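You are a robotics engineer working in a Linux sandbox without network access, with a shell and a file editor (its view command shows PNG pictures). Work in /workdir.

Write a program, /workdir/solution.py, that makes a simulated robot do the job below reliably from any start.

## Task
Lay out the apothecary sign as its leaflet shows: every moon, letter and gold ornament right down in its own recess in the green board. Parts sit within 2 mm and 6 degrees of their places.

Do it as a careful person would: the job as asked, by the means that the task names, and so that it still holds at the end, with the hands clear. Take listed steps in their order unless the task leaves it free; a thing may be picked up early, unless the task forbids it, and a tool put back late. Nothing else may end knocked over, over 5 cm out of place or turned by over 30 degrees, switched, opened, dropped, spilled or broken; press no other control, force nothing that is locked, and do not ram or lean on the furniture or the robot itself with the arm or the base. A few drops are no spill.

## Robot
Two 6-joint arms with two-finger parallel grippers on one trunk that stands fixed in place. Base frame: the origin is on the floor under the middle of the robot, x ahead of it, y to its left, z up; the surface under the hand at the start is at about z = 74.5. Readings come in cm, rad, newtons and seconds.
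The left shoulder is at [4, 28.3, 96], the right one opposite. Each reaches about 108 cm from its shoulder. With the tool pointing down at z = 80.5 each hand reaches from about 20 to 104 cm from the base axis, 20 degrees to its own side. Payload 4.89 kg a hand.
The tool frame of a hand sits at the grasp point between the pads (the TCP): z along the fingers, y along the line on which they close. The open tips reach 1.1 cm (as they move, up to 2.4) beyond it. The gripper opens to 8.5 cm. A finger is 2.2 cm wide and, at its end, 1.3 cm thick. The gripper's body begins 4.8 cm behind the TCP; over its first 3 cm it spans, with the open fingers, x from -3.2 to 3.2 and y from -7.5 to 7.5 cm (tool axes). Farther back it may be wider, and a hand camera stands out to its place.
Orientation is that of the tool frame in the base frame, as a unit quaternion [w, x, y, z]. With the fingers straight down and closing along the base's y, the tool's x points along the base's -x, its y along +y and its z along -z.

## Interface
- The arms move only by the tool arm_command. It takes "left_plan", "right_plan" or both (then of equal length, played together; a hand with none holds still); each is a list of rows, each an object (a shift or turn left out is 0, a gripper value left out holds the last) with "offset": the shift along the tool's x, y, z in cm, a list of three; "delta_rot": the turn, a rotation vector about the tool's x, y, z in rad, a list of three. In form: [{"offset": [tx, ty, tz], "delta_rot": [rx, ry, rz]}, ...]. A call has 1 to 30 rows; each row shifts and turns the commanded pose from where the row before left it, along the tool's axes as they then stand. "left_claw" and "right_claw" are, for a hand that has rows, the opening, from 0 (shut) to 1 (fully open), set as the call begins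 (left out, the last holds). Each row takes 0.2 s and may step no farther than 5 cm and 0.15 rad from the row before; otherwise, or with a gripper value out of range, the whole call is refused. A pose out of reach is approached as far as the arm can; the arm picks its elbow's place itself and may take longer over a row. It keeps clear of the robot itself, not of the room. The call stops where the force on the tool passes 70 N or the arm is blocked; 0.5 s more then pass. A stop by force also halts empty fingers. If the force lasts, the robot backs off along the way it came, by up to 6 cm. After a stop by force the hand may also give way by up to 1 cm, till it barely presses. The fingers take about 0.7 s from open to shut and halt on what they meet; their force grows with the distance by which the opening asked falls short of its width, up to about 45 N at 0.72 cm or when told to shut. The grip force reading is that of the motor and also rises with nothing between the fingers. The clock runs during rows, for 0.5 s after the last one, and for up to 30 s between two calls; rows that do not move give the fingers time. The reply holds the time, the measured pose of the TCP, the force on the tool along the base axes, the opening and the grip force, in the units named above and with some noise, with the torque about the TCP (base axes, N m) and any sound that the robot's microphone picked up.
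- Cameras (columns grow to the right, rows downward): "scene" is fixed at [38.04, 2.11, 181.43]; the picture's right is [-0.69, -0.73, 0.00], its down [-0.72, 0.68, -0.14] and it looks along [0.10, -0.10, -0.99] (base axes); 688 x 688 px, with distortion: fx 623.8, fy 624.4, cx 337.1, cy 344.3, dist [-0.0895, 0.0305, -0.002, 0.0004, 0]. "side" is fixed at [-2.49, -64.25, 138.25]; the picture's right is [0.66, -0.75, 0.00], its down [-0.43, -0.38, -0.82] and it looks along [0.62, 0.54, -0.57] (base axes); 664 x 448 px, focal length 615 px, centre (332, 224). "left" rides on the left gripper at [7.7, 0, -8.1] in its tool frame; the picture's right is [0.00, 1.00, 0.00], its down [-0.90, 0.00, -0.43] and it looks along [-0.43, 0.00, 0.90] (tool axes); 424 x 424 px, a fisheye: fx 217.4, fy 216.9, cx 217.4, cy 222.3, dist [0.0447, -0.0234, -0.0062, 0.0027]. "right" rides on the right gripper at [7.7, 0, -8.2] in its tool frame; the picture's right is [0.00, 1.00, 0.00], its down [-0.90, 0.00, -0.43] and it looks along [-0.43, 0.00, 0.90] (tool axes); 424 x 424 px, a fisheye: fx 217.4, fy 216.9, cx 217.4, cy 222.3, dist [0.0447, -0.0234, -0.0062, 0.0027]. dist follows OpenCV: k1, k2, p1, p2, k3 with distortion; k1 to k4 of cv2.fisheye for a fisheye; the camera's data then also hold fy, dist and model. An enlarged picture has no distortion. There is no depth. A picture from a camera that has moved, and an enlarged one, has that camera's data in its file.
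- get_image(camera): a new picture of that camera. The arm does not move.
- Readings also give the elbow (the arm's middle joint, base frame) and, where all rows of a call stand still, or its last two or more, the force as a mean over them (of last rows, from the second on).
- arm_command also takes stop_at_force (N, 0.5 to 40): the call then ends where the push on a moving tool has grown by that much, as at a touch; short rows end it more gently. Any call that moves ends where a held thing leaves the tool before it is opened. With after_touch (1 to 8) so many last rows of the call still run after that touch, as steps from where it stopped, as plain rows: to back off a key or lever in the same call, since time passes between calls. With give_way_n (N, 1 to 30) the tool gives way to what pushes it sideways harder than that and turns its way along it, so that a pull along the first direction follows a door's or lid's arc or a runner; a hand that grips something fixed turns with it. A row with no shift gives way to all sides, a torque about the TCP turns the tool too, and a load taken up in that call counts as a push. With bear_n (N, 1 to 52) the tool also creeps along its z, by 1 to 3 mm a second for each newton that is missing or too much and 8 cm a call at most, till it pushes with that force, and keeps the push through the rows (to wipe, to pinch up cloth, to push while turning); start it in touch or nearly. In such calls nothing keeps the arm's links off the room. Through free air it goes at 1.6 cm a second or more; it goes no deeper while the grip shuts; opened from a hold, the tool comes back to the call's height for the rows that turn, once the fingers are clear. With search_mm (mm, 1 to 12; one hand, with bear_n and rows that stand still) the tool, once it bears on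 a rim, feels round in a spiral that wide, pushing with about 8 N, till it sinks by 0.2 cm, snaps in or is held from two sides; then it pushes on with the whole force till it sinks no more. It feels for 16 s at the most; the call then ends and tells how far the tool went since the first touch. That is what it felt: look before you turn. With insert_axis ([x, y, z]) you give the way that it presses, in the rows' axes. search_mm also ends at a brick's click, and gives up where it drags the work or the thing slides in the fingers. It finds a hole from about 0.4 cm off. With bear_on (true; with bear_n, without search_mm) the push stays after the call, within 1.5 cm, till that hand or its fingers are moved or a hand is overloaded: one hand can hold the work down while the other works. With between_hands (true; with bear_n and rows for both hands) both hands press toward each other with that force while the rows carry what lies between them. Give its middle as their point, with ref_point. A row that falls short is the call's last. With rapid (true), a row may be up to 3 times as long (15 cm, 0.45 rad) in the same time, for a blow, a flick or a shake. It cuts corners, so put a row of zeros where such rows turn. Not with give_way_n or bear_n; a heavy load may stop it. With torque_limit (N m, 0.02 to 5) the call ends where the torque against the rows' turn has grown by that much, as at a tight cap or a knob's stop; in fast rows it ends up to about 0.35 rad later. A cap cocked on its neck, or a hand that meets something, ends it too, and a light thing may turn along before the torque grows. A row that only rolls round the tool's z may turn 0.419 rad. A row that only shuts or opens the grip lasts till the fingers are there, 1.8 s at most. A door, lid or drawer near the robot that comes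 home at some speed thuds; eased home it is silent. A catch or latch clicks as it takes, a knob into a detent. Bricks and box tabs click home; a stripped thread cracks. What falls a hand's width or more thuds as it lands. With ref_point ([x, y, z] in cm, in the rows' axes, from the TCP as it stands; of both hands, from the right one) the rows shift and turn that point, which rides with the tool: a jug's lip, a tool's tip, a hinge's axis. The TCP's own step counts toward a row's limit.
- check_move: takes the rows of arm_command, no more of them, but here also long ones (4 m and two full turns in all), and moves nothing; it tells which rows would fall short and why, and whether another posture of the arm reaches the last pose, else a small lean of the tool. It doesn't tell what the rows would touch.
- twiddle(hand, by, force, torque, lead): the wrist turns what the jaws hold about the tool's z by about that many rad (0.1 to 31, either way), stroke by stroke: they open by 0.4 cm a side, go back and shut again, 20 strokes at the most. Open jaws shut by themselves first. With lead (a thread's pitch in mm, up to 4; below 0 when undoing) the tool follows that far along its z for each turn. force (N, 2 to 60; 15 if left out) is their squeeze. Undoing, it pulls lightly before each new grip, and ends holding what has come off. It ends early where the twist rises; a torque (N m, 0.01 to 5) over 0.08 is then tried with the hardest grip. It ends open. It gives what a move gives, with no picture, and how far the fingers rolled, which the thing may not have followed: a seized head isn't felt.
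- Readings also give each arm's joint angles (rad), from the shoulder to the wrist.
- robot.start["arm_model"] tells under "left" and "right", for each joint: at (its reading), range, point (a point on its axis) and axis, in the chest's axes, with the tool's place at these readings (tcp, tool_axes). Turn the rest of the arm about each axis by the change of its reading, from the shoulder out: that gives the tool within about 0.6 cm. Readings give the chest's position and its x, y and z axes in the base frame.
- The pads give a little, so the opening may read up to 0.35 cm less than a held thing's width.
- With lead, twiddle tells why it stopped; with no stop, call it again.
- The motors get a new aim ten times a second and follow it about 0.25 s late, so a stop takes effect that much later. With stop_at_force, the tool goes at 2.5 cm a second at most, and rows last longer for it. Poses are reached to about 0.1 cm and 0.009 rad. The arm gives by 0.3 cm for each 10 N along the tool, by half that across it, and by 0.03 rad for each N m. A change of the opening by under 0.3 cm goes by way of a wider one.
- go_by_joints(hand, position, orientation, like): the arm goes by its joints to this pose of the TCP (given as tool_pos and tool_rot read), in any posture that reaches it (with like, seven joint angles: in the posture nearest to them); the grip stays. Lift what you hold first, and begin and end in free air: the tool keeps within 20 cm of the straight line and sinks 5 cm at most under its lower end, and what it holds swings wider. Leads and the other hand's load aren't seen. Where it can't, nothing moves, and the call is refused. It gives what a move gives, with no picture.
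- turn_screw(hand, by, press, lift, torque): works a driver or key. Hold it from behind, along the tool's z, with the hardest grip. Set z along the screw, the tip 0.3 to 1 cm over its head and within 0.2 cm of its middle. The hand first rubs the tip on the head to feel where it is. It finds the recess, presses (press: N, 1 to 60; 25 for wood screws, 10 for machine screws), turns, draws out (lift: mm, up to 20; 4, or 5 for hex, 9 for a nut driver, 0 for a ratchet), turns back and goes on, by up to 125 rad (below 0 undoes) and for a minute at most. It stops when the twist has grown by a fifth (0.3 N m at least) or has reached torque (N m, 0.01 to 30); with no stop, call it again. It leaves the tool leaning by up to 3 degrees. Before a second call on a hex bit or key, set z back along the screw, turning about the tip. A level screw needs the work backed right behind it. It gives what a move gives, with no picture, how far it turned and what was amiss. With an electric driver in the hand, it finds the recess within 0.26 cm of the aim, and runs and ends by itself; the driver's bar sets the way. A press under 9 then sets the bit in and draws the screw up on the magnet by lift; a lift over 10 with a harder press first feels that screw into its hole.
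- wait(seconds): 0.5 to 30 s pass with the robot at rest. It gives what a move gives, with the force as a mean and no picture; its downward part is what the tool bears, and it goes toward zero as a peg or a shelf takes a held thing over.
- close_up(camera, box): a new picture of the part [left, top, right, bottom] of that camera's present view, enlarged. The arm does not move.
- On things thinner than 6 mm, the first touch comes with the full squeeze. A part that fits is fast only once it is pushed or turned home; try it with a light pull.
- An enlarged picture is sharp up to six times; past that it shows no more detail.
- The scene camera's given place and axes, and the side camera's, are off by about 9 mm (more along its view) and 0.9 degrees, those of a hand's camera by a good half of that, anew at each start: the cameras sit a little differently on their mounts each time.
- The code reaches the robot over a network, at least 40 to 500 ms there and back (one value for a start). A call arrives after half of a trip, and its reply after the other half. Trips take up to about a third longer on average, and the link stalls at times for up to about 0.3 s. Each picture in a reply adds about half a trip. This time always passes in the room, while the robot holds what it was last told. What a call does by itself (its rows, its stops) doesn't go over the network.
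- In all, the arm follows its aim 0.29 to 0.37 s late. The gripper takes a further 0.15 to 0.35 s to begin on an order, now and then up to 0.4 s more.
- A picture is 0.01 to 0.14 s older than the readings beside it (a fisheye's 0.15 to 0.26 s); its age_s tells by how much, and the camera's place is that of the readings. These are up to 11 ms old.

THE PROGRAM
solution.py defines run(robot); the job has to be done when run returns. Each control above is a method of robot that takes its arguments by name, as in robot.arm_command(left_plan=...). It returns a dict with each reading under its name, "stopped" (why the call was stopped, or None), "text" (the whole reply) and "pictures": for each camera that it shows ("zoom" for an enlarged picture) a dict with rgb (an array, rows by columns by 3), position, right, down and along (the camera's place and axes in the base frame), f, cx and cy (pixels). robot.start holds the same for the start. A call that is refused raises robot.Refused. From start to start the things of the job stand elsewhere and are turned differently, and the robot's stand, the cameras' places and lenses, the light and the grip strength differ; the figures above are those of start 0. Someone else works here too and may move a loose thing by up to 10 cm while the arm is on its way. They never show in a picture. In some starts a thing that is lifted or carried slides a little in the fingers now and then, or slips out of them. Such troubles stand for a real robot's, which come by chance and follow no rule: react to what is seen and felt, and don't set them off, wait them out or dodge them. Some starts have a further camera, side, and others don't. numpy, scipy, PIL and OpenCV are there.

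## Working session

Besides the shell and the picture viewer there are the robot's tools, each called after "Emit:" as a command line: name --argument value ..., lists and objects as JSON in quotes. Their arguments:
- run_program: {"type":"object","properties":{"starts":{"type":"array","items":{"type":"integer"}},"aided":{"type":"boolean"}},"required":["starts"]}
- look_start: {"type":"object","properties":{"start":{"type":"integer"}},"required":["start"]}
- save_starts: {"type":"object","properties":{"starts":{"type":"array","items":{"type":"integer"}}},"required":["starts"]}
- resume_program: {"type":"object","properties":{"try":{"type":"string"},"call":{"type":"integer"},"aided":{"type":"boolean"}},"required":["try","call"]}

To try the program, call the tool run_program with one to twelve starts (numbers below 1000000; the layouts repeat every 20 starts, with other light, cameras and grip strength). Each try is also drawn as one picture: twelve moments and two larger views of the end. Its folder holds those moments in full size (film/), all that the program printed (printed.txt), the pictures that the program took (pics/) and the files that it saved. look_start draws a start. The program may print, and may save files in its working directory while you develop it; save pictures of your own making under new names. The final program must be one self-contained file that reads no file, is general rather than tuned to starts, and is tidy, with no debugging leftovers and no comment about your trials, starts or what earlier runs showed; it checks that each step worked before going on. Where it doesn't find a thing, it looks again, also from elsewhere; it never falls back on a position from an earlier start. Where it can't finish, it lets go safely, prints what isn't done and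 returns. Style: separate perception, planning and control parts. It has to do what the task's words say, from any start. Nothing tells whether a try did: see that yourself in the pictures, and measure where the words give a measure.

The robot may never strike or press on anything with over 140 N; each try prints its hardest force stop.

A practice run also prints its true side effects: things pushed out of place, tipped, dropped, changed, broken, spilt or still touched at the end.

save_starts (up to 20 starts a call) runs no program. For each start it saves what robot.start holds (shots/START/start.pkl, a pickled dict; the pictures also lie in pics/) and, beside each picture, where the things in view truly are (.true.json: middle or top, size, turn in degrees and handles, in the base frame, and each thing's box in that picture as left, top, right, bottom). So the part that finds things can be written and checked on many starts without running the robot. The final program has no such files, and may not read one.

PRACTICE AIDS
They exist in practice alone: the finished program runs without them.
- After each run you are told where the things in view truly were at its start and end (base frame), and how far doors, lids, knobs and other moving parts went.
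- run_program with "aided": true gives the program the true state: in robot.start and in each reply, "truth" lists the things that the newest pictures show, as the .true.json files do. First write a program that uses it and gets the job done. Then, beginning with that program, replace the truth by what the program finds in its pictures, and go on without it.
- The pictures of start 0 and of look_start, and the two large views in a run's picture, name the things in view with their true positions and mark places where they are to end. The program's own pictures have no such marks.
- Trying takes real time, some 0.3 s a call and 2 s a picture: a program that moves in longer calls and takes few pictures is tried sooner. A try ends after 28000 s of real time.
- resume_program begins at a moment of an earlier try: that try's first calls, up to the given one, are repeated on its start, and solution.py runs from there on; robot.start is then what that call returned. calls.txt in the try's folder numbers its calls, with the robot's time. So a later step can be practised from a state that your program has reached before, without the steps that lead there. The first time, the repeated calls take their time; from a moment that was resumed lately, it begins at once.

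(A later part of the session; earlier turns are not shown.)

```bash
            if abs(hand.opening - grasp.width) < 0.3:
                self.hold = Hold(hand, part, grasp, held)
                return True
            hand.grip(max(plan.opening, hand.opening + RELEASE_GAP))
        hand.rise(self.table.height + LOOK_HEIGHT)
        return False

    def let_go(self, gap):
        """Open and rise, leaving the part where the hand was."""
        hold, self.hold = self.hold, None
        hand = hold.hand
        hand.grip(max(hand.opening, hold.grasp.width) + gap)
        hold.part.pose = levelled(hand.pose @ hold.pose, self.table.height)
        hand.rise(self.table.height + LOOK_HEIGHT)

    def convey(self, goal):
        """Lift the held part and take the hand to a pose. False if the part is lost."""
        hold = self.hold
        if not self.go(hold.hand, goal):
            hold.hand.grip(hold.grasp.width - SQUEEZE)
        if not hold.kept:
            self.let_go(RELEASE_GAP)
        return hold.kept and self.hold is not None

    def put_down(self, spot=None):
        """Set the held part on the open table, to take it afresh from there."""
        table, hold = self.table, self.hold
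        if spot is None:
            spot = free_spot(table, hold.part, hold.hand.side, hold.grasp, hold.hand.pose)
        spot = hold.part.pose if spot is None else spot
        if self.convey(hold.hand_for(spot, table.height + CARRY_HEIGHT)):
            hold.hand.lower(hold.hand_for(spot, table.height - 0.3)[2, 3], 3, pace=0.2)
            self.let_go(0.8)

    def sight_recess(self, seat):
        """Measure the board afresh, close by this seat. False if it is no longer there."""
        table, hold = self.table, self.hold
        view = hold.hand.look_past((table.board @ seat.pose)[:3, 3], 6, hold.body())
        fit = align([view], table.board, BoardEdges(table.empty), LEVEL, 0.6)
        if fit.quality > 0.55:
            table.board = fit.pose
        return fit.quality > 0.55

    def check_hold(self):
        """Measure how the part lies in the hand. False if it has slid too far to trust that."""
        hold = self.hold
        hand, shape = hold.hand, hold.part.shape
        view = hand.look((hand.pose @ hold.pose)[:3, 3] + [0, 0, 0.8], shape.radius + 1)
        pose = hand.pose_in(view)
        slide = inverse(pose @ hold.pose) @ inspect(view, shape, pose @ hold.pose, 0.4).pose
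        hold.pose = hold.pose @ (slide if shape.period else rigid(slide[:3, 3]))
        return apart(slide, np.eye(4)) < 0.2 and (abs(yaw_of(slide)) < 0.1 or not shape.period)

    def insert(self, place):
        """From over its recess, feel the held part into it. True if it went in."""
        table, hold = self.table, self.hold
        hand, top, nudge = hold.hand, table.board[2, 3], np.zeros(3)
        for probe in PROBES:
            if not (self.check_hold() and hold.kept):
                break
            entry = rigid(nudge) @ hold.hand_for(table.board @ place, top)
            hand.move(levelled(entry, hand.aim[2, 3]), raised(entry, 0.25), pace=0.6)
            hand.lower(entry[2, 3] - 0.2, 12, pace=0.08)
            force = hand.force
            if force[2] < 2 and hand.pose[2, 3] < entry[2, 3] - 0.05:
                return hand.lower(entry[2, 3] - hold.grasp.depth, 8, pace=0.08) and hold.kept
            sideways = np.linalg.norm(force[:2])
            nudge = (nudge + 0.07 * np.r_[force[:2], 0] / sideways if sideways > 1
                     else entry[:3, :3] @ probe)
            hand.rise(entry[2, 3] + 0.5)
        return False

    def deliver(self, seat, place):
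        """Take the held part to its seat. True if it was let go in the recess."""
        table, hold = self.table, self.hold
        source = hold.part.pose if table.lies_flat(hold.part) else None
        hover = hold.hand_for(table.board @ place, table.height + CARRY_HEIGHT)
        sights = [hover @ rigid((x, 0, z)) for x, z in ((5.5, 0), (4.5, 1), (3.5, 2), (2, 3), (0, 4))]
        if not self.convey(first_clear(table, hold.hand.side, sights, hold.grasp.width,
                                       seat.shape.radius)):
            return False
        if not self.sight_recess(seat):
            self.put_down(source)
            self.survey()
            return False
        if not self.convey(hold.hand_for(table.board @ place, table.height + CARRY_HEIGHT)):
            return False
        if not self.insert(place):
            self.put_down()
            return False
        self.let_go(RELEASE_GAP)
        hold.part.pose = table.board @ place
        return True

    # ---- The whole ---------------------------------------------------------------------

    def accept(self, seat, part):
        """Count the seat as filled if this part, as just measured, is down in it."""
        if self.table.holds(seat, part):
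            self.table.loose.remove(part)
            self.table.filled.append(seat)
        return seat in self.table.filled

    def fill(self, seat):
        """Get a part into this seat, trying afresh after each mishap."""
        table, tried = self.table, []
        for _ in range(7):
            part = self.part_for(seat)
            if part is None:
                return
            plan = plan_transfer(table, part, seat, self.hands, tried)
            hand = self.hands[plan.side] if plan else self.nearer_hand(part.pose)
            view = vantage(table, hand.side, part.pose, LOOK_HEIGHT)
            if plan:
                view = levelled(levelled(part.pose) @ plan.grasp.pose, table.height + LOOK_HEIGHT)
            if not self.locate(hand, part, view):
                continue
            if self.accept(seat, part):
                return
            plan = plan_transfer(table, part, seat, [hand.side], tried)
            if plan is None:
                continue
            tried.append(plan.grasp)
            if not self.pick(hand, part, plan):
                continue
            if plan.place is None or tilt_of(part.pose) > 0.04:
                tried.pop()
                self.put_down()
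            elif self.deliver(seat, plan.place) and self.measure(hand, part):
                if self.accept(seat, part):
                    return

    def review(self):
        """Look over the sign with the hands away; a seat in doubt counts as empty again."""
        table = self.table
        self.sight_board()
        view = self.scene.close_up(table.board[:3, 3], 19)
        table.board = align([view], table.board, BoardEdges(table.empty, True), LEVEL, 0.6).pose
        for seat in list(table.filled):
            pose = table.board @ seat.pose
            seen = inspect(view, seat.shape, pose, 0.3, foot=False)
            if seen.likeness < 0.45 or apart(seen.pose, pose) > 0.35:
                table.filled.remove(seat)
                table.loose.append(Part(seat.shape, pose))

    def do(self):
        self.sight_board()
        self.calibrate_cameras()
        self.survey()
        for rounds_left in (2, 1, 0):
            for seat in self.table.empty:
                self.fill(seat)
            if rounds_left:
                self.review()
            if not self.table.empty:
                return

    def withdraw(self):
        """Set down anything that is still held, and take the hands away."""
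        if self.hold:
            self.put_down()
        self.park()


def run(robot):
    job = Job(robot)
    for stage in (job.do, job.withdraw):
        try:
            stage()
        except (Stuck, robot.Refused) as trouble:
            print(f"Stopped: {trouble}")
    for seat in job.table.empty:
        print(f"Not done: the {seat.shape.name} is not in its recess.")
    if not job.table.empty:
        print("The sign is laid out.")
E
cat > dev/debug.py <<'E'


# ---------------- development logging ----------------
import time as _time, traceback as _tb
np.set_printoptions(suppress=True, precision=2, linewidth=200)
_LIMIT=620
def _p(T): return 'None' if T is None else '(%.2f %.2f %.2f y%.1f t%.1f)'%(*T[:3,3],np.degrees(yaw_of(T)),np.degrees(tilt_of(T)))
def _v(a,k=1): return '['+' '.join('%.1f'%(x*k) for x in a)+']'
_n=[0]
def _log(*a): print('[%d]'%_n[0],*a)
def _wrap(owner,name,after,before=None):
    f=owner[name] if isinstance(owner,dict) else getattr(owner,name)
    def g(*a,**k):
        if before: before(*a,**k)
        r=f(*a,**k)
        try: after(r,*a,**k)
        except Exception as e: print('logfail',name,repr(e))
        return r
    if isinstance(owner,dict): owner[name]=g
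    else: setattr(owner,name,g)
_G=globals(); _S={}
_wrap(_G,'calibrate',lambda r,*a:_log('calib',r[0][:3,3].round(3),(turn_of(r[0])*57.3).round(2),_p(r[1]),round(r[2],3)))
_wrap(Job,'calibrate_cameras',lambda r,j:[_log('CAM',k,c.error.round(6).tolist(),m.round(6).tolist()) for k,c,m in [(s,h.camera,h.mount) for s,h in j.hands.items()]+[('scene',j.scene,np.eye(4))]])
_wrap(Hand,'learn_mount',lambda r,h,*a:_log('mount',h.mount[:3,3],h.bias))
_wrap(_G,'find_leaflet',lambda r,*a:_log('leaflet',_p(r)))
_wrap(_G,'find_board',lambda r,*a:_log('find_board',_p(r),'q%.2f'%_S['fit'][0].quality))
_wrap(_G,'free_spot',lambda r,*a:_log('  free_spot',_p(r)))
_wrap(_G,'plan_transfer',lambda r,t,p,s,sides,*a:len(sides)==1 and _log('PLAN',p.shape.name,_p(p.pose),r and '%s g%s w%.2f o%.2f m%.2f s%.2f %s'%(r.side,_p(r.grasp.pose),r.grasp.width,r.opening,r.grasp.merit,r.score,'ASIDE' if r.place is None else '')))
_wrap(Job,'survey',lambda r,j:_log('SURVEY',len(j.table.loose),[(p.shape.name[-6:],round(p.likeness,2)) for p in j.table.loose if p.likeness<0.8]))
_wrap(Job,'check_hold',lambda r,j:_log('  hold' if r else '  SLID hold',_p(j.hold.pose),'l%.2f'%_S['part'].likeness,'d',_v(j.hold.pose[:2,3]-_S['h'][:2,3],10),'%.1f'%np.degrees(wrap(yaw_of(j.hold.pose)-yaw_of(_S['h']))),'w',j.hold.hand.opening,j.hold.hand.reading('gripper_force')),lambda j:_S.update(h=j.hold.pose.copy()))
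_wrap(Job,'pick',lambda r,j,h,*a:r or _log('  PICK FAILED w',h.opening,_p(h.pose)))
_wrap(Job,'convey',lambda r,j,*a:r or _log('  LOST'))
_wrap(Job,'spot_part',lambda r,j,h,p,a,half:(r and half==5 and apart(p.pose,a)<.6) or _log('  SPOT',r,half,h.side,p.shape.name,_p(a),'->',_p(p.pose)))
_wrap(Job,'measure',lambda r,j,h,p:_log('  measure' if r else '  MEASURE FAILED',h.side,p.shape.name,_p(p.pose),'d',_v((p.pose-_S['m'])[:3,3],10),'l',*['%.2f'%l for l in sorted(_S['tri'])[-2:]]),lambda j,h,p:_S.update(m=p.pose.copy(),tri=[]))
_wrap(_G,'triangulate',lambda r,*a:_S['tri'].append(r.likeness))
_wrap(Job,'put_down',lambda r,j,*a:_log('  PUT DOWN'))
_wrap(Job,'insert',lambda r,*a:r or _log('  INSERT FAILED'))
_wrap(Job,'accept',lambda r,j,s,p:(r or j.table.on_board(p)) and _log('  seated' if r else '  NOT SEATED'))
_wrap(Job,'review',lambda r,j:_log('review',_p(j.table.board),[s.shape.name for s in j.table.empty],' '.join('%.2f/%.1f'%x for x in _S['rev'][-17:])),lambda j:_S.update(rev=[]))
_wrap(_G,'inspect',lambda r,v,s,g,*a,**k:(_S.update(part=r),_S.setdefault('rev',[]).append((r.likeness,10*apart(r.pose,g)))))
_wrap(_G,'align',lambda r,*a:_S.update(fit=(r,a[1])))
_wrap(Job,'sight_recess',lambda r,j,s:_log('  board' if r else '  BOARD GONE',_p(_S['fit'][0].pose),'q%.2f n%d'%(_S['fit'][0].quality,len(_S['fit'][0].points)),'d',_v((_S['fit'][0].pose@s.pose-_S['fit'][1]@s.pose)[:2,3],10)))
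_wrap(Hand,'lower',lambda r,h,z,force,pace:(force>5 or not r) and _log('  lower' if r else '  TOUCH',force,_v((h.pose-h.aim)[:2,3],10),'short %.1f'%((h.pose[2,3]-z)*10),_v(h.force)))
_wrap(Hand,'command',lambda r,h,*a,**k:r or 'as much as was asked' in h.reply['stopped'] or _log('  STOP',h.reply['stopped'][:90],'w',h.opening,_p(h.pose)))
_wrap(Hand,'move',lambda r,h,*s,**k:r or _log('  MOVE MISSED',_p(s[-1]),_p(h.pose)))
class _Over(Exception): pass
class _Counted:
    def __init__(s,r): s._r=r
    def __getattr__(s,k):
        v=getattr(s._r,k)
        if k in('arm_command','close_up','get_image','wait','check_move'):
            def g(**a):
                _n[0]+=1
                if _n[0]>_LIMIT: raise _Over()
                return v(**a)
            return g
        return v
_run=run
def run(robot):
    t=_time.process_time()
    try: _run(_Counted(robot))
    except Exception: print(_tb.format_exc()[-1500:])
    print('cpu',round(_time.process_time()-t)); print('\n'.join(['.'*99]*22))
E
dev/mk.sh; cat > dev/t7.py <<'E'
from rl import *
T={}
for s in range(20):
    tr=truth(s); tb=[t for t in tr if 'board' in t['name']][0]
    B=level(tb['centre'][0],tb['centre'][1],75.6,np.radians(tb['yaw']))
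    sc=View(pickle.load(open(f'shots/{s}/start.pkl','rb'))['pictures']['scene']); L=find_leaflet(sc,74.5)
    t=Table(B,L); t.loose=[Part(NAMES[x['name']],level(*x['centre'][:2],74.5,np.radians(x['yaw']))) for x in tr if x['name'] in NAMES]
    t.loose+= [Part(CREST,level(50,60,74.5,0)),Part(RIGHT_SCROLL,level(50,-60,74.5,0))]
    out=[];t0=time.time()
    for seat in SEATS:
        ps=[p for p in t.loose if p.shape is seat.shape]
        if ps:
            p=min(ps,key=lambda p:apart(p.pose,B@seat.pose)); pl=plan_transfer(t,p,seat,['left','right'],[]); t.loose.remove(p)
            if pl is None or pl.place is None or pl.score<-1 or pl.grasp.depth<.3: out.append((seat.shape.name[-7:],pl and (round(float(pl.score),1),pl.grasp.depth,'ASIDE'*(pl.place is None))))
        t.filled.append(seat)
    print(s,round(time.time()-t0),B[:2,3],(inverse(B)@L)[:2,3].round(1),out)
print({s.name[-7:]:sorted({round(np.degrees(yaw_of(g.pose)))%180 for g in grasps_of(s)}) for s in SHAPES if s.period})
E
timeout 550 python3 dev/t7.py
```

```text
0 14 [61.2 -7.5] [ 2.2 20.1] [('etter I', (-1.3, 0.38, '')), ('etter E', (-1.3, 0.38, '')), ('etter A', (-1.4, 0.38, '')), ('d crest', (-2.2, 0.38, 'ASIDE'))]
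1 5 [64.9 -2.5] [ 1.2 17.1] [('etter I', (-1.3, 0.38, '')), ('etter E', (-1.5, 0.38, '')), ('etter A', (-1.3, 0.38, '')), ('d crest', (-2.2, 0.38, 'ASIDE'))]
2 5 [67.1 -7.6] [-2.3 20.9] [('etter I', (-1.4, 0.38, '')), ('etter E', (-1.3, 0.38, '')), ('etter F', (-1.1, 0.38, '')), ('etter A', (-1.5, 0.38, '')), ('d crest', (-2.2, 0.38, 'ASIDE'))]
3 5 [56.2 -2.5] [ 5.8 20.1] [('etter I', (-1.2, 0.38, '')), ('etter E', (-1.3, 0.38, '')), ('etter A', (-1.1, 0.38, '')), ('d crest', (-2.2, 0.38, 'ASIDE'))]
4 5 [56.2  2.5] [-0.2 21.1] [('etter I', (-1.4, 0.38, '')), ('etter E', (-1.3, 0.38, '')), ('etter A', (-1.2, 0.38, '')), ('d crest', (-2.2, 0.38, 'ASIDE'))]
5 4 [66.6 -2.5] [ 0.5 21.1] [('etter I', (-1.5, 0.38, '')), ('etter E', (-1.4, 0.38, '')), ('etter A', (-1.3, 0.38, '')), ('d crest', (-2.2, 0.38, 'ASIDE'))]
6 5 [50.3  4.9] [-3.7 17.6] [('etter I', (-1.2, 0.38, '')), ('etter E', (-1.0, 0.38, '')), ('etter A', (-1.2, 0.38, '')), ('d crest', (-2.2, 0.38, 'ASIDE'))]
7 8 [ 57.1 -11.8] [20.   2.8] [('etter I', (-1.4, 0.38, '')), ('etter E', (-1.2, 0.38, '')), ('etter A', (-1.5, 0.38, '')), ('d crest', (-2.2, 0.38, 'ASIDE'))]
8 7 [53.7  1.5] [-3.8 20. ] [('etter I', (-1.2, 0.38, '')), ('etter E', (-1.1, 0.38, '')), ('etter A', (-1.2, 0.38, '')), ('d crest', (-2.2, 0.38, 'ASIDE'))]
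9 5 [69.   2.7] [ 9.7 17. ] [('etter I', (-1.7, 0.38, '')), ('etter E', (-1.4, 0.38, '')), ('etter A', (-1.4, 0.38, '')), ('d crest', (-2.2, 0.38, 'ASIDE'))]
10 6 [61.2  7.5] [ 3.8 19.1] [('etter I', (-1.5, 0.38, '')), ('etter E', (-1.2, 0.38, '')), ('etter A', (-1.3, 0.38, '')), ('d crest', (-2.2, 0.38, 'ASIDE'))]
11 5 [58.   9.7] [ 9.6 21. ] [('etter I', (-1.5, 0.38, '')), ('etter E', (-1.2, 0.38, '')), ('etter A', (-1.3, 0.38, '')), ('d crest', (-2.2, 0.38, 'ASIDE'))]
12 6 [66.2  7.5] [ 0.5 21.5] [('etter I', (-1.6, 0.38, '')), ('etter E', (-1.3, 0.38, '')), ('etter A', (-1.4, 0.38, '')), ('d crest', (-2.2, 0.38, 'ASIDE'))]
13 6 [60.8  3.3] [ 3.3 17.9] [('etter I', (-1.4, 0.38, '')), ('etter E', (-1.2, 0.38, '')), ('etter A', (-1.2, 0.38, '')), ('d crest', (-2.2, 0.38, 'ASIDE'))]
14 4 [68.3  6.2] [-3.2 17.8] [('rescent', (-2.4, 0.38, 'ASIDE')), ('etter I', (-1.5, 0.38, '')), ('etter E', (-1.3, 0.38, '')), ('etter A', (-1.5, 0.38, '')), ('d crest', (-2.2, 0.38, 'ASIDE')), (' scroll', (-1.5, 0.38, ''))]
15 5 [51.2  7.5] [-7.2 17.8] [('etter I', (-1.2, 0.38, '')), ('etter E', (-1.1, 0.38, '')), ('etter A', (-1.2, 0.38, '')), ('d crest', (-2.2, 0.38, 'ASIDE'))]
16 6 [58.4  7.8] [ 7.7 17.6] [('etter I', None), ('etter E', (-1.2, 0.38, '')), ('etter A', (-1.4, 0.38, '')), ('d crest', (-2.2, 0.38, 'ASIDE'))]
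17 6 [63.7  6.8] [ 1.3 16.7] [('etter I', (-1.4, 0.38, '')), ('etter E', (-1.2, 0.38, '')), ('etter A', (-1.4, 0.38, '')), ('d crest', (-2.2, 0.38, 'ASIDE'))]
18 7 [61.2 -7.5] [-1.2 22.5] [('etter I', (-1.4, 0.38, '')), ('etter E', (-1.3, 0.38, '')), ('etter A', (-1.2, 0.38, '')), ('d crest', (-2.2, 0.38, 'ASIDE'))]
19 6 [60.1 14. ] [ 7.9 15.8] [('etter I', (-1.3, 0.38, '')), ('etter E', (-1.2, 0.38, '')), ('etter A', (-1.4, 0.38, '')), ('d crest', (-2.2, 0.38, 'ASIDE'))]
{'lf moon': [88, 90, 92], 'us moon': [0, 2, 4, 6, 8, 80, 82, 84, 86, 88, 90, 92, 94, 96, 98, 100, 172, 174, 176, 178], 'rescent': [88, 90, 92], 'etter S': [0, 24, 26, 28, 30, 32, 34, 46, 48, 50, 154, 156, 158, 160, 166, 168, 170, 172, 174, 176, 178], 'etter A': [0, 70, 110], 'etter E': [0, 88, 90, 92], 'etter I': [0, 2, 88, 90, 92, 178], 'etter R': [0, 2, 38, 90, 148, 150], 'etter F': [0, 2, 88, 90], 'd crest': [176, 178], ' scroll': [144, 146]}
```

```bash
cd /workdir && ls && wc -l src/* dev/*.py && cat src/10_kit.py | cut -c1-220 | head -150
```

```text
dev
pics
runs
shots
solution.py
src
start0
   268 src/10_kit.py
   215 src/20_see.py
   190 src/30_find.py
   284 src/40_plan.py
   132 src/50_control.py
   397 src/60_job.py
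    33 dev/board1.py
    41 dev/board2.py
    81 dev/board3.py
    19 dev/cam.py
    63 dev/debug.py
    38 dev/expA.py
     3 dev/io_.py
    53 dev/lib0.py
    12 dev/mont.py
     5 dev/p1.py
    16 dev/parts1.py
    81 dev/parts2.py
    15 dev/rl.py
  1486 dev/sol.py
    34 dev/t1.py
    17 dev/t10.py
    15 dev/t11.py
     8 dev/t12.py
    22 dev/t13.py
    23 dev/t14.py
    14 dev/t15.py
     5 dev/t16.py
    24 dev/t17.py
     9 dev/t2.py
    15 dev/t3.py
    30 dev/t4.py
    20 dev/t5.py
    18 dev/t6.py
    17 dev/t7.py
    12 dev/t8.py
    14 dev/t9.py
     8 dev/thin.py
  3737 total
"""Lay out the apothecary sign: every moon, letter and gold ornament into its own recess.

Sections: geometry, the kit, perception, planning, control and the job.
Lengths are in cm and angles in rad; a pose is a 4 x 4 matrix in the base frame.
"""
from copy import copy
from dataclasses import dataclass, field, replace
from functools import lru_cache
from itertools import product

import cv2
import numpy as np
from scipy import fft
from scipy.ndimage import gaussian_filter1d, maximum_filter
from scipy.optimize import least_squares
from scipy.spatial import cKDTree
from scipy.spatial.transform import Rotation

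# ======================================================================================
# Geometry
# ======================================================================================


def rigid(shift=(0, 0, 0), turn=(0, 0, 0)):
    """The pose with this shift and this rotation vector."""
    pose = np.eye(4)
    pose[:3, :3] = Rotation.from_rotvec(turn).as_matrix()
    pose[:3, 3] = shift
    return pose


def level(x, y, z, yaw):
    return rigid((x, y, z), (0, 0, yaw))


def raised(pose, by):
    return rigid((0, 0, by)) @ pose


def levelled(pose, z=None):
    """The pose without its tilt, and at another height if one is given."""
    return level(*pose[:2, 3], pose[2, 3] if z is None else z, yaw_of(pose))


def turn_of(pose):
    return Rotation.from_matrix(pose[:3, :3]).as_rotvec()


def yaw_of(pose):
    return float(np.arctan2(pose[1, 0], pose[0, 0]))


def tilt_of(pose):
    return float(np.arccos(np.clip(abs(pose[2, 2]), 0, 1)))


def wrap(angle):
    return (angle + np.pi) % (2 * np.pi) - np.pi


def inverse(pose):
    return np.linalg.inv(pose)


def at_height(points, z):
    return np.concatenate([points, np.full(points.shape[:-1] + (1,), float(z))], axis=-1)


def carry(pose, points):
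    """Points (flat ones lie at z = 0) taken from the pose's frame to its parent's."""
    points = np.asarray(points, float)
    if points.shape[-1] == 2:
        points = at_height(points, 0)
    return points @ pose[:3, :3].T + pose[:3, 3]


def apart(a, b):
    """The level distance between two poses."""
    return float(np.linalg.norm(a[:2, 3] - b[:2, 3]))


def circle(radius, count=16):
    angles = np.linspace(0, 2 * np.pi, count, endpoint=False)
    return radius * np.c_[np.cos(angles), np.sin(angles)]


def trace(starts, ends, step):
    """Evenly spread points on these segments, with the normals to their right."""
    sides = ends - starts
    lengths = np.linalg.norm(sides, axis=1)
    reached = np.cumsum(lengths)
    marks = np.arange(step / 2, reached[-1], step)
    index = np.searchsorted(reached, marks)
    along = sides[index] / lengths[index, None]
    points = ends[index] - along * (reached[index] - marks)[:, None]
    return points, np.c_[along[:, 1], -along[:, 0]]


def trace_loops(loops, step):
    return trace(np.concatenate(loops), np.concatenate([np.roll(p, -1, 0) for p in loops]), step)


def hull_of(points):
    return cv2.convexHull(np.float32(points))[:, 0].astype(float)


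def distance_to(polygon, points):
    """The distance of flat points from a polygon, negative inside it."""
    sides = np.roll(polygon, -1, 0) - polygon
    rel = points[..., None, :] - polygon
    share = np.clip((rel * sides).sum(-1) / (sides * sides).sum(-1), 0, 1)
    distance = np.linalg.norm(rel - share[..., None] * sides, axis=-1).min(-1)
    spans = (rel[..., 1] < 0) != (rel[..., 1] < sides[:, 1])
    left = (sides[:, 0] * rel[..., 1] > sides[:, 1] * rel[..., 0]) == (sides[:, 1] > 0)
    return np.where((spans & left).sum(-1) % 2 == 1, -distance, distance)


# ======================================================================================
# The kit. Outlines run anticlockwise and are written in tenths of a millimetre.
# A part's frame is under its middle; the board's is on its top face, with y up the sign.
# ======================================================================================

BOARD_THICKNESS = 1.1
RECESS_DEPTH = 0.5
PLAY = 0.075  # between a part and the wall of its recess
BEVEL = 0.08  # on the top edges of the parts and the rims of the recesses


def points_of(text):
    return np.array([pair.split(",") for pair in text.split()], float) / 100


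def moon_outline(phase, radius=2.2, tip=0.19, scale=200):
    """A half disc joined to (phase > 0) or hollowed by a half ellipse, with rounded tips."""
    disc = circle(radius, 180)
    disc[disc[:, 0] > 0, 0] *= phase
    middle = radius + 2 * tip
    mask = np.zeros((int(2 * middle * scale),) * 2, np.uint8)
    cv2.fillPoly(mask, [np.round((disc + middle) * scale * 16).astype(np.int32)], 1, shift=4)
    rounding = cv2.getStructuringElement(cv2.MORPH_ELLIPSE, (2 * round(tip * scale) + 1,) * 2)
    mask = cv2.morphologyEx(mask, cv2.MORPH_OPEN, rounding)
    contour = cv2.findContours(mask, cv2.RETR_EXTERNAL, cv2.CHAIN_APPROX_NONE)[0][0]
    smooth = gaussian_filter1d(contour.astype(np.float32), 5, axis=0, mode="wrap")
    outline = cv2.approxPolyDP(smooth, 1.2, True)[::-1, 0] / scale
    return outline - (outline.min(0) + outline.max(0)) / 2


@dataclass(eq=False)
class Shape:
    name: str
```

```bash
cd /workdir && cat src/40_plan.py
```

```text
# ======================================================================================
# Planning. A hand's frame is at its grasp point, with z up the fingers, y along the line
# on which they close, and the camera on the side of -x.
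# ======================================================================================

SHOULDERS = {"left": np.array([4, 28.3]), "right": np.array([4, -28.3])}
REACH = 92  # of a hand that points down, from the middle of its range
RANGE_MIDDLES = {"left": np.array([4, 42, 70]), "right": np.array([4, -42, 70])}
TWIST_LIMIT = 2.8  # of a hand's yaw from the direction of its arm
FULL_OPENING = 8.5
PAD_WIDTH, FINGER_THICKNESS = 2.2, 1.3
APPROACH_GAP = 0.4  # the least by which the fingers open wider than a part to take it
RELEASE_GAP = 0.32  # and by how much to leave it in its recess
# Height of the fingertips over a part's underside, how deep they take it into its recess,
# and the cost. Held high, it lets the fingertips' taper pass a close neighbour.
GRASP_LEVELS = [(0.55, 0.38, 0), (0.78, 0.25, 1)]
SET_ASIDE_COST = 2.5


@dataclass
class Table:
    """What is known of the things on the table."""
    board: np.ndarray
    leaflet: np.ndarray = None
    loose: list = field(default_factory=list)
    filled: list = field(default_factory=list)
    extent: np.ndarray = None  # a polygon that is surely on the table

    @property
    def height(self):
        return self.board[2, 3] - BOARD_THICKNESS

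    @property
    def empty(self):
        return [seat for seat in SEATS if seat not in self.filled]

    @property
    def parts(self):
        return self.loose + [Part(seat.shape, self.board @ seat.pose) for seat in self.filled]

    def on_board(self, part):
        points = carry(inverse(self.board), part.outline())[:, :2]
        return distance_to(BOARD_OUTLINE, points).min() < -0.3

    def lies_flat(self, part):
        """Whether a part rests on the table itself."""
        return abs(part.pose[2, 3] - self.height) < 0.15 and not self.on_board(part)

    def holds(self, seat, part):
        """Whether a part is right down in this seat, as its height and tilt show."""
        miss = inverse(self.board @ seat.pose) @ part.pose
        laps = 2 * np.pi / part.shape.period if part.shape.period else 0
        return (part.shape is seat.shape and apart(miss, np.eye(4)) < 0.4
                and abs(wrap(laps * yaw_of(miss))) <= 0.15 * laps and -0.3 < miss[2, 3] < 0.14
                and (part.shape.gold or tilt_of(miss) < 0.08))

    def note(self, sightings):
        """Take sightings of parts on the table into what is known; gives the known parts."""
        wanted, noted = [seat.shape for seat in self.empty], []
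        for seen in sort_out([part for part in sightings if self.lies_flat(part)], wanted, 0.72):
            twins = [part for part in self.loose if part.shape is seen.shape]
            known = min((part for part in twins if part not in noted), default=None,
                        key=lambda part: apart(part.pose, seen.pose))
            if known is None or (apart(known.pose, seen.pose) > 12
                                 and len(twins) < wanted.count(seen.shape)):
                self.loose.append(known := seen)
            known.pose = seen.pose
            noted.append(known)
        return noted

    def leaflet_points(self):
        if self.leaflet is None:
            return np.zeros((0, 3))
        face = np.meshgrid(np.linspace(-0.5, 0.5, 43) * LEAFLET_WIDTH,
                           np.linspace(0, LEAFLET_HEIGHT, 30))
        return carry(self.leaflet @ LEAFLET_FACE, np.stack(face, -1).reshape(-1, 2))

    def low_points(self, without):
        """Points on the top edges of the board and of all parts but one."""
        points = [part.outline() + [0, 0, part.shape.top - BEVEL]
                  for part in self.parts if part is not without]
        points.append(carry(self.board, trace_loops([BOARD_OUTLINE], 0.25)[0]))
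        points.append(carry(self.board, at_height(trace_loops(BEADING, 0.25)[0], BEADING_HEIGHT)))
        return np.concatenate(points)


def tip_depth(opening):
    """How far the fingertips reach past the grasp point; they swing on a linkage."""
    return np.sqrt(5.715 ** 2 - (opening / 2 - 0.49) ** 2) - 3.27


def hand_blocks(opening, load):
    """The hand as blocks that rise without end: x from, x to, |y| from, |y| to, lowest z."""
    pad, half, tip = PAD_WIDTH / 2, opening / 2, -tip_depth(opening)
    blocks = [[-pad, pad, half, half + 1.1, tip],  # fingertips
              [-pad, pad, half, half + FINGER_THICKNESS, tip + 0.3],  # fingers
              [-1.9, 1.9, half, half + 4, tip + 3],  # linkage
              [-3.2, 3.2, 0, min(half + 5, 7.5), 4.8],  # body
              [-10.5, 0, 0, 3, 6],  # camera
              [-6, 6, 0, 6, 12]]  # wrist
    return np.array(blocks + [[-load, load, 0, load, tip - 1]] * (load > 0))


def clearance(pose, opening, points, load=0):
    """The least level gap between these points and the hand, as it comes down to this pose
    with a load of this radius."""
    x, y, z = carry(inverse(pose), points).T[:, :, None]
    x0, x1, y0, y1, lowest = hand_blocks(opening, load).T
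    dx, dy = np.maximum(x0 - x, x - x1), np.maximum(y0 - abs(y), abs(y) - y1)
    gaps = np.hypot(np.maximum(dx, 0), np.maximum(dy, 0)) + np.minimum(np.maximum(dx, dy), 0)
    return float(gaps[z > lowest - 0.05].min(initial=10))


def bearing(side, pose):
    x, y = pose[:2, 3] - SHOULDERS[side]
    return np.arctan2(y, x)


def twist(side, pose):
    return wrap(yaw_of(pose) - bearing(side, pose))


def stretch(side, pose):
    return float(np.linalg.norm(pose[:3, 3] - RANGE_MIDDLES[side]))


def reaches(side, pose):
    return stretch(side, pose) < REACH and abs(twist(side, pose)) < TWIST_LIMIT


@dataclass(eq=False)
class Grasp:
    pose: np.ndarray  # the hand in the part's frame
    width: float
    depth: float  # to which the part can be taken into its recess
    merit: float


def pad_contact(x, y, middle, half):
    """Where two pads of this half width touch an outline: the lower and upper y, the lever
    with which they resist a turn of the part, and the x at which they bear."""
    between = abs(x - middle) < half
    x, y = x[between], y[between]
    lower, upper = x[y < y.min() + 0.025], x[y > y.max() - 0.025]
    lever = min(lower.max() - upper.min(), upper.max() - lower.min())
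    bearing_at = (max(lower.min(), upper.min()) + min(lower.max(), upper.max())) / 2
    return y.min(), y.max(), lever, bearing_at


@lru_cache(None)
def grasps_of(shape):
    """The grasps from above in which a part stays as it lay, also if the aim is a little off."""
    points = trace_loops([shape.outline], 0.02)[0]
    moments = cv2.moments(np.float32(shape.outline))
    centre = np.array([moments["m10"], moments["m01"]]) / moments["m00"]
    grasps = []
    for yaw in np.radians(np.arange(0, 180, 2 if shape.period else 10)):
        back = level(0, 0, 0, -yaw)
        x, y, _ = carry(back, points).T
        balance = carry(back, centre)[0]
        for middle in 0.15 * (np.round(balance / 0.15) + np.arange(-8, 9)):
            narrow, true, wide = (pad_contact(x, y, middle, PAD_WIDTH / 2 + error)
                                  for error in (-0.2, 0, 0.2))
            low, high, _, bearing_at = true
            slope = (wide[1] - wide[0] - narrow[1] + narrow[0]) / 0.4
            merit = (min(narrow[2], wide[2], 0.9) - 0.5 * slope
                     - 0.25 * abs(bearing_at - balance) - 0.15 * abs(middle - bearing_at))
            if merit > 0.15 and high - low < 7:
                for (tips, depth, cost), flip in product(GRASP_LEVELS, (0, np.pi)):
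                    pose = level(middle, (low + high) / 2, tips + tip_depth(high - low), flip)
                    grasps.append(Grasp(inverse(back) @ pose, high - low, depth, merit - cost))
    return sorted(grasps, key=lambda grasp: -grasp.merit)


class Room:
    """Rates poses of a hand near one spot by the room that is left around it."""

    def __init__(self, table, spot, without):
        self.low, self.leaflet = (
            points[np.linalg.norm(points[:, :2] - spot[:2, 3], axis=1) < near]
            for points, near in ((table.low_points(without), 8), (table.leaflet_points(), 15)))

    def gap(self, pose, opening):
        return min(clearance(pose, opening, self.low), clearance(pose, opening, self.leaflet) - 0.7)

    def cost(self, side, pose, opening):
        gap = self.gap(pose, opening) if reaches(side, pose) else 0
        if gap < 0.03:
            return np.inf
        return (2 * max(0.6 - gap, 0) + 0.1 * max(1.5 - gap, 0) + 0.02 * twist(side, pose) ** 2
                + 0.01 * stretch(side, pose))


@dataclass
class Plan:
    side: str
    grasp: Grasp
    opening: float  # with which to come down on the part
    place: np.ndarray  # the part's pose in the board's frame; None if it has to be set aside
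    score: float


def plan_transfer(table, part, seat, sides, tried):
    """The best way to take a part up and, in the same grasp if there is one, to its seat.
    Grasps like those that have been tried in vain count for less."""
    at_part, at_seat = Room(table, part.pose, part), Room(table, table.board @ seat.pose, part)
    turns = np.arange(0, 2 * np.pi - 0.01, part.shape.period or np.pi / 6)
    places = [seat.pose @ level(0, 0, 0, turn) for turn in turns]
    best = None
    for grasp, side in product(grasps_of(part.shape), sides):
        pose, opening = levelled(part.pose) @ grasp.pose, grasp.width + APPROACH_GAP
        alike = np.cos([yaw_of(grasp.pose) - yaw_of(other.pose) for other in tried])
        score = grasp.merit - at_part.cost(side, pose, opening) - np.sum(0.3 * alike ** 20 + 0.1 * alike)
        if score <= (best.score if best else -np.inf):
            continue
        released = raised(table.board, RECESS_DEPTH - grasp.depth)
        costs = [at_seat.cost(side, released @ place @ grasp.pose, grasp.width + RELEASE_GAP)
                 for place in places]
        score -= min(*costs, SET_ASIDE_COST)
        if best is None or score > best.score:
            opening += np.clip(at_part.gap(pose, opening) - 0.2, 0, 0.6 + 2 * tilt_of(part.pose))
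            place = places[np.argmin(costs)] if min(costs) < SET_ASIDE_COST else None
            best = Plan(side, grasp, opening, place, score)
    return best


def free_spot(table, part, side, grasp, near):
    """A pose on the open table at which to set a held part down, turned as far toward its
    seat as the hand allows."""
    taken = np.concatenate([table.low_points(part), table.leaflet_points() - [7, 0, 0]])
    (x0, y0), (x1, y1) = table.extent.min(0), table.extent.max(0)
    spots = np.stack(np.meshgrid(np.arange(x0, x1), np.arange(y0, y1)), -1).reshape(-1, 2)
    spots = spots[(distance_to(table.extent, spots) < -1)
                  & (distance_to(BOARD_OUTLINE, carry(inverse(table.board), spots)[:, :2]) > 0)]
    room = np.minimum(cKDTree(taken[:, :2]).query(spots)[0] - part.shape.radius, 2.5)
    order = np.argsort(0.02 * np.linalg.norm(spots - near[:2, 3], axis=1) - room)
    for spot in spots[order[room[order] > 0.3]]:
        there = Room(table, level(*spot, 0, 0), part)
        for turn in (0, 0.5, -0.5, 1, -1, 1.5, -1.5, 2, -2):
            pose = level(*spot, table.height, yaw_of(table.board) + turn)
            if there.cost(side, pose @ grasp.pose, grasp.width + 1) < 1.2:
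                return pose
    return None


def between(side, start, goal, pace):
    """Poses in even steps to the goal, turning the way that keeps the twist within limits."""
    shift = goal[:3, 3] - start[:3, 3]
    turn = twist(side, goal) - twist(side, start) + wrap(bearing(side, goal) - bearing(side, start))
    tilt0, tilt1 = (turn_of(inverse(levelled(pose)) @ pose) for pose in (start, goal))
    angle = abs(turn) + np.linalg.norm(tilt1 - tilt0)
    count = int(np.ceil(max(np.linalg.norm(shift) / pace, angle / 0.14, 1)))
    return [level(*(start[:3, 3] + share * shift), yaw_of(start) + share * turn)
            @ rigid(turn=tilt0 + share * (tilt1 - tilt0))
            for share in np.arange(1, count + 1) / count]


def route(table, side, start, goal, opening, load):
    """Stops on the way to a goal: straight there, or by a detour in front of the leaflet."""
    points, ways = table.leaflet_points(), []
    for back in (0, 4, 8, 14, 22):
        shift = rigid((-back, 0, 0))
        stops = [shift @ start, shift @ goal, goal] if back else [goal]
        gaps = np.array([clearance(pose, opening, points, load)
                         for a, b in zip([start] + stops, stops) for pose in between(side, a, b, 2)])
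        ways.append((np.sum(np.maximum(2.5 - gaps, 0) ** 3) + 0.2 * back, stops))
        if gaps.min() > 2.5:
            break
    return min(ways, key=lambda way: way[0])[1]


def first_clear(table, side, poses, opening, load=0):
    """The first of these poses that is in reach and well clear of the leaflet, else the last."""
    points = table.leaflet_points()
    return next((pose for pose in poses
                 if reaches(side, pose) and clearance(pose, opening, points, load) > 2), poses[-1])


def vantage(table, side, spot, height):
    """A pose from which to look down on a spot, drawn back as far as need be."""
    pose = level(*spot[:2, 3], table.height + height, bearing(side, spot))
    return first_clear(table, side, [pose @ rigid((-back, 0, 0)) for back in range(0, 30, 2)],
                       FULL_OPENING)
```

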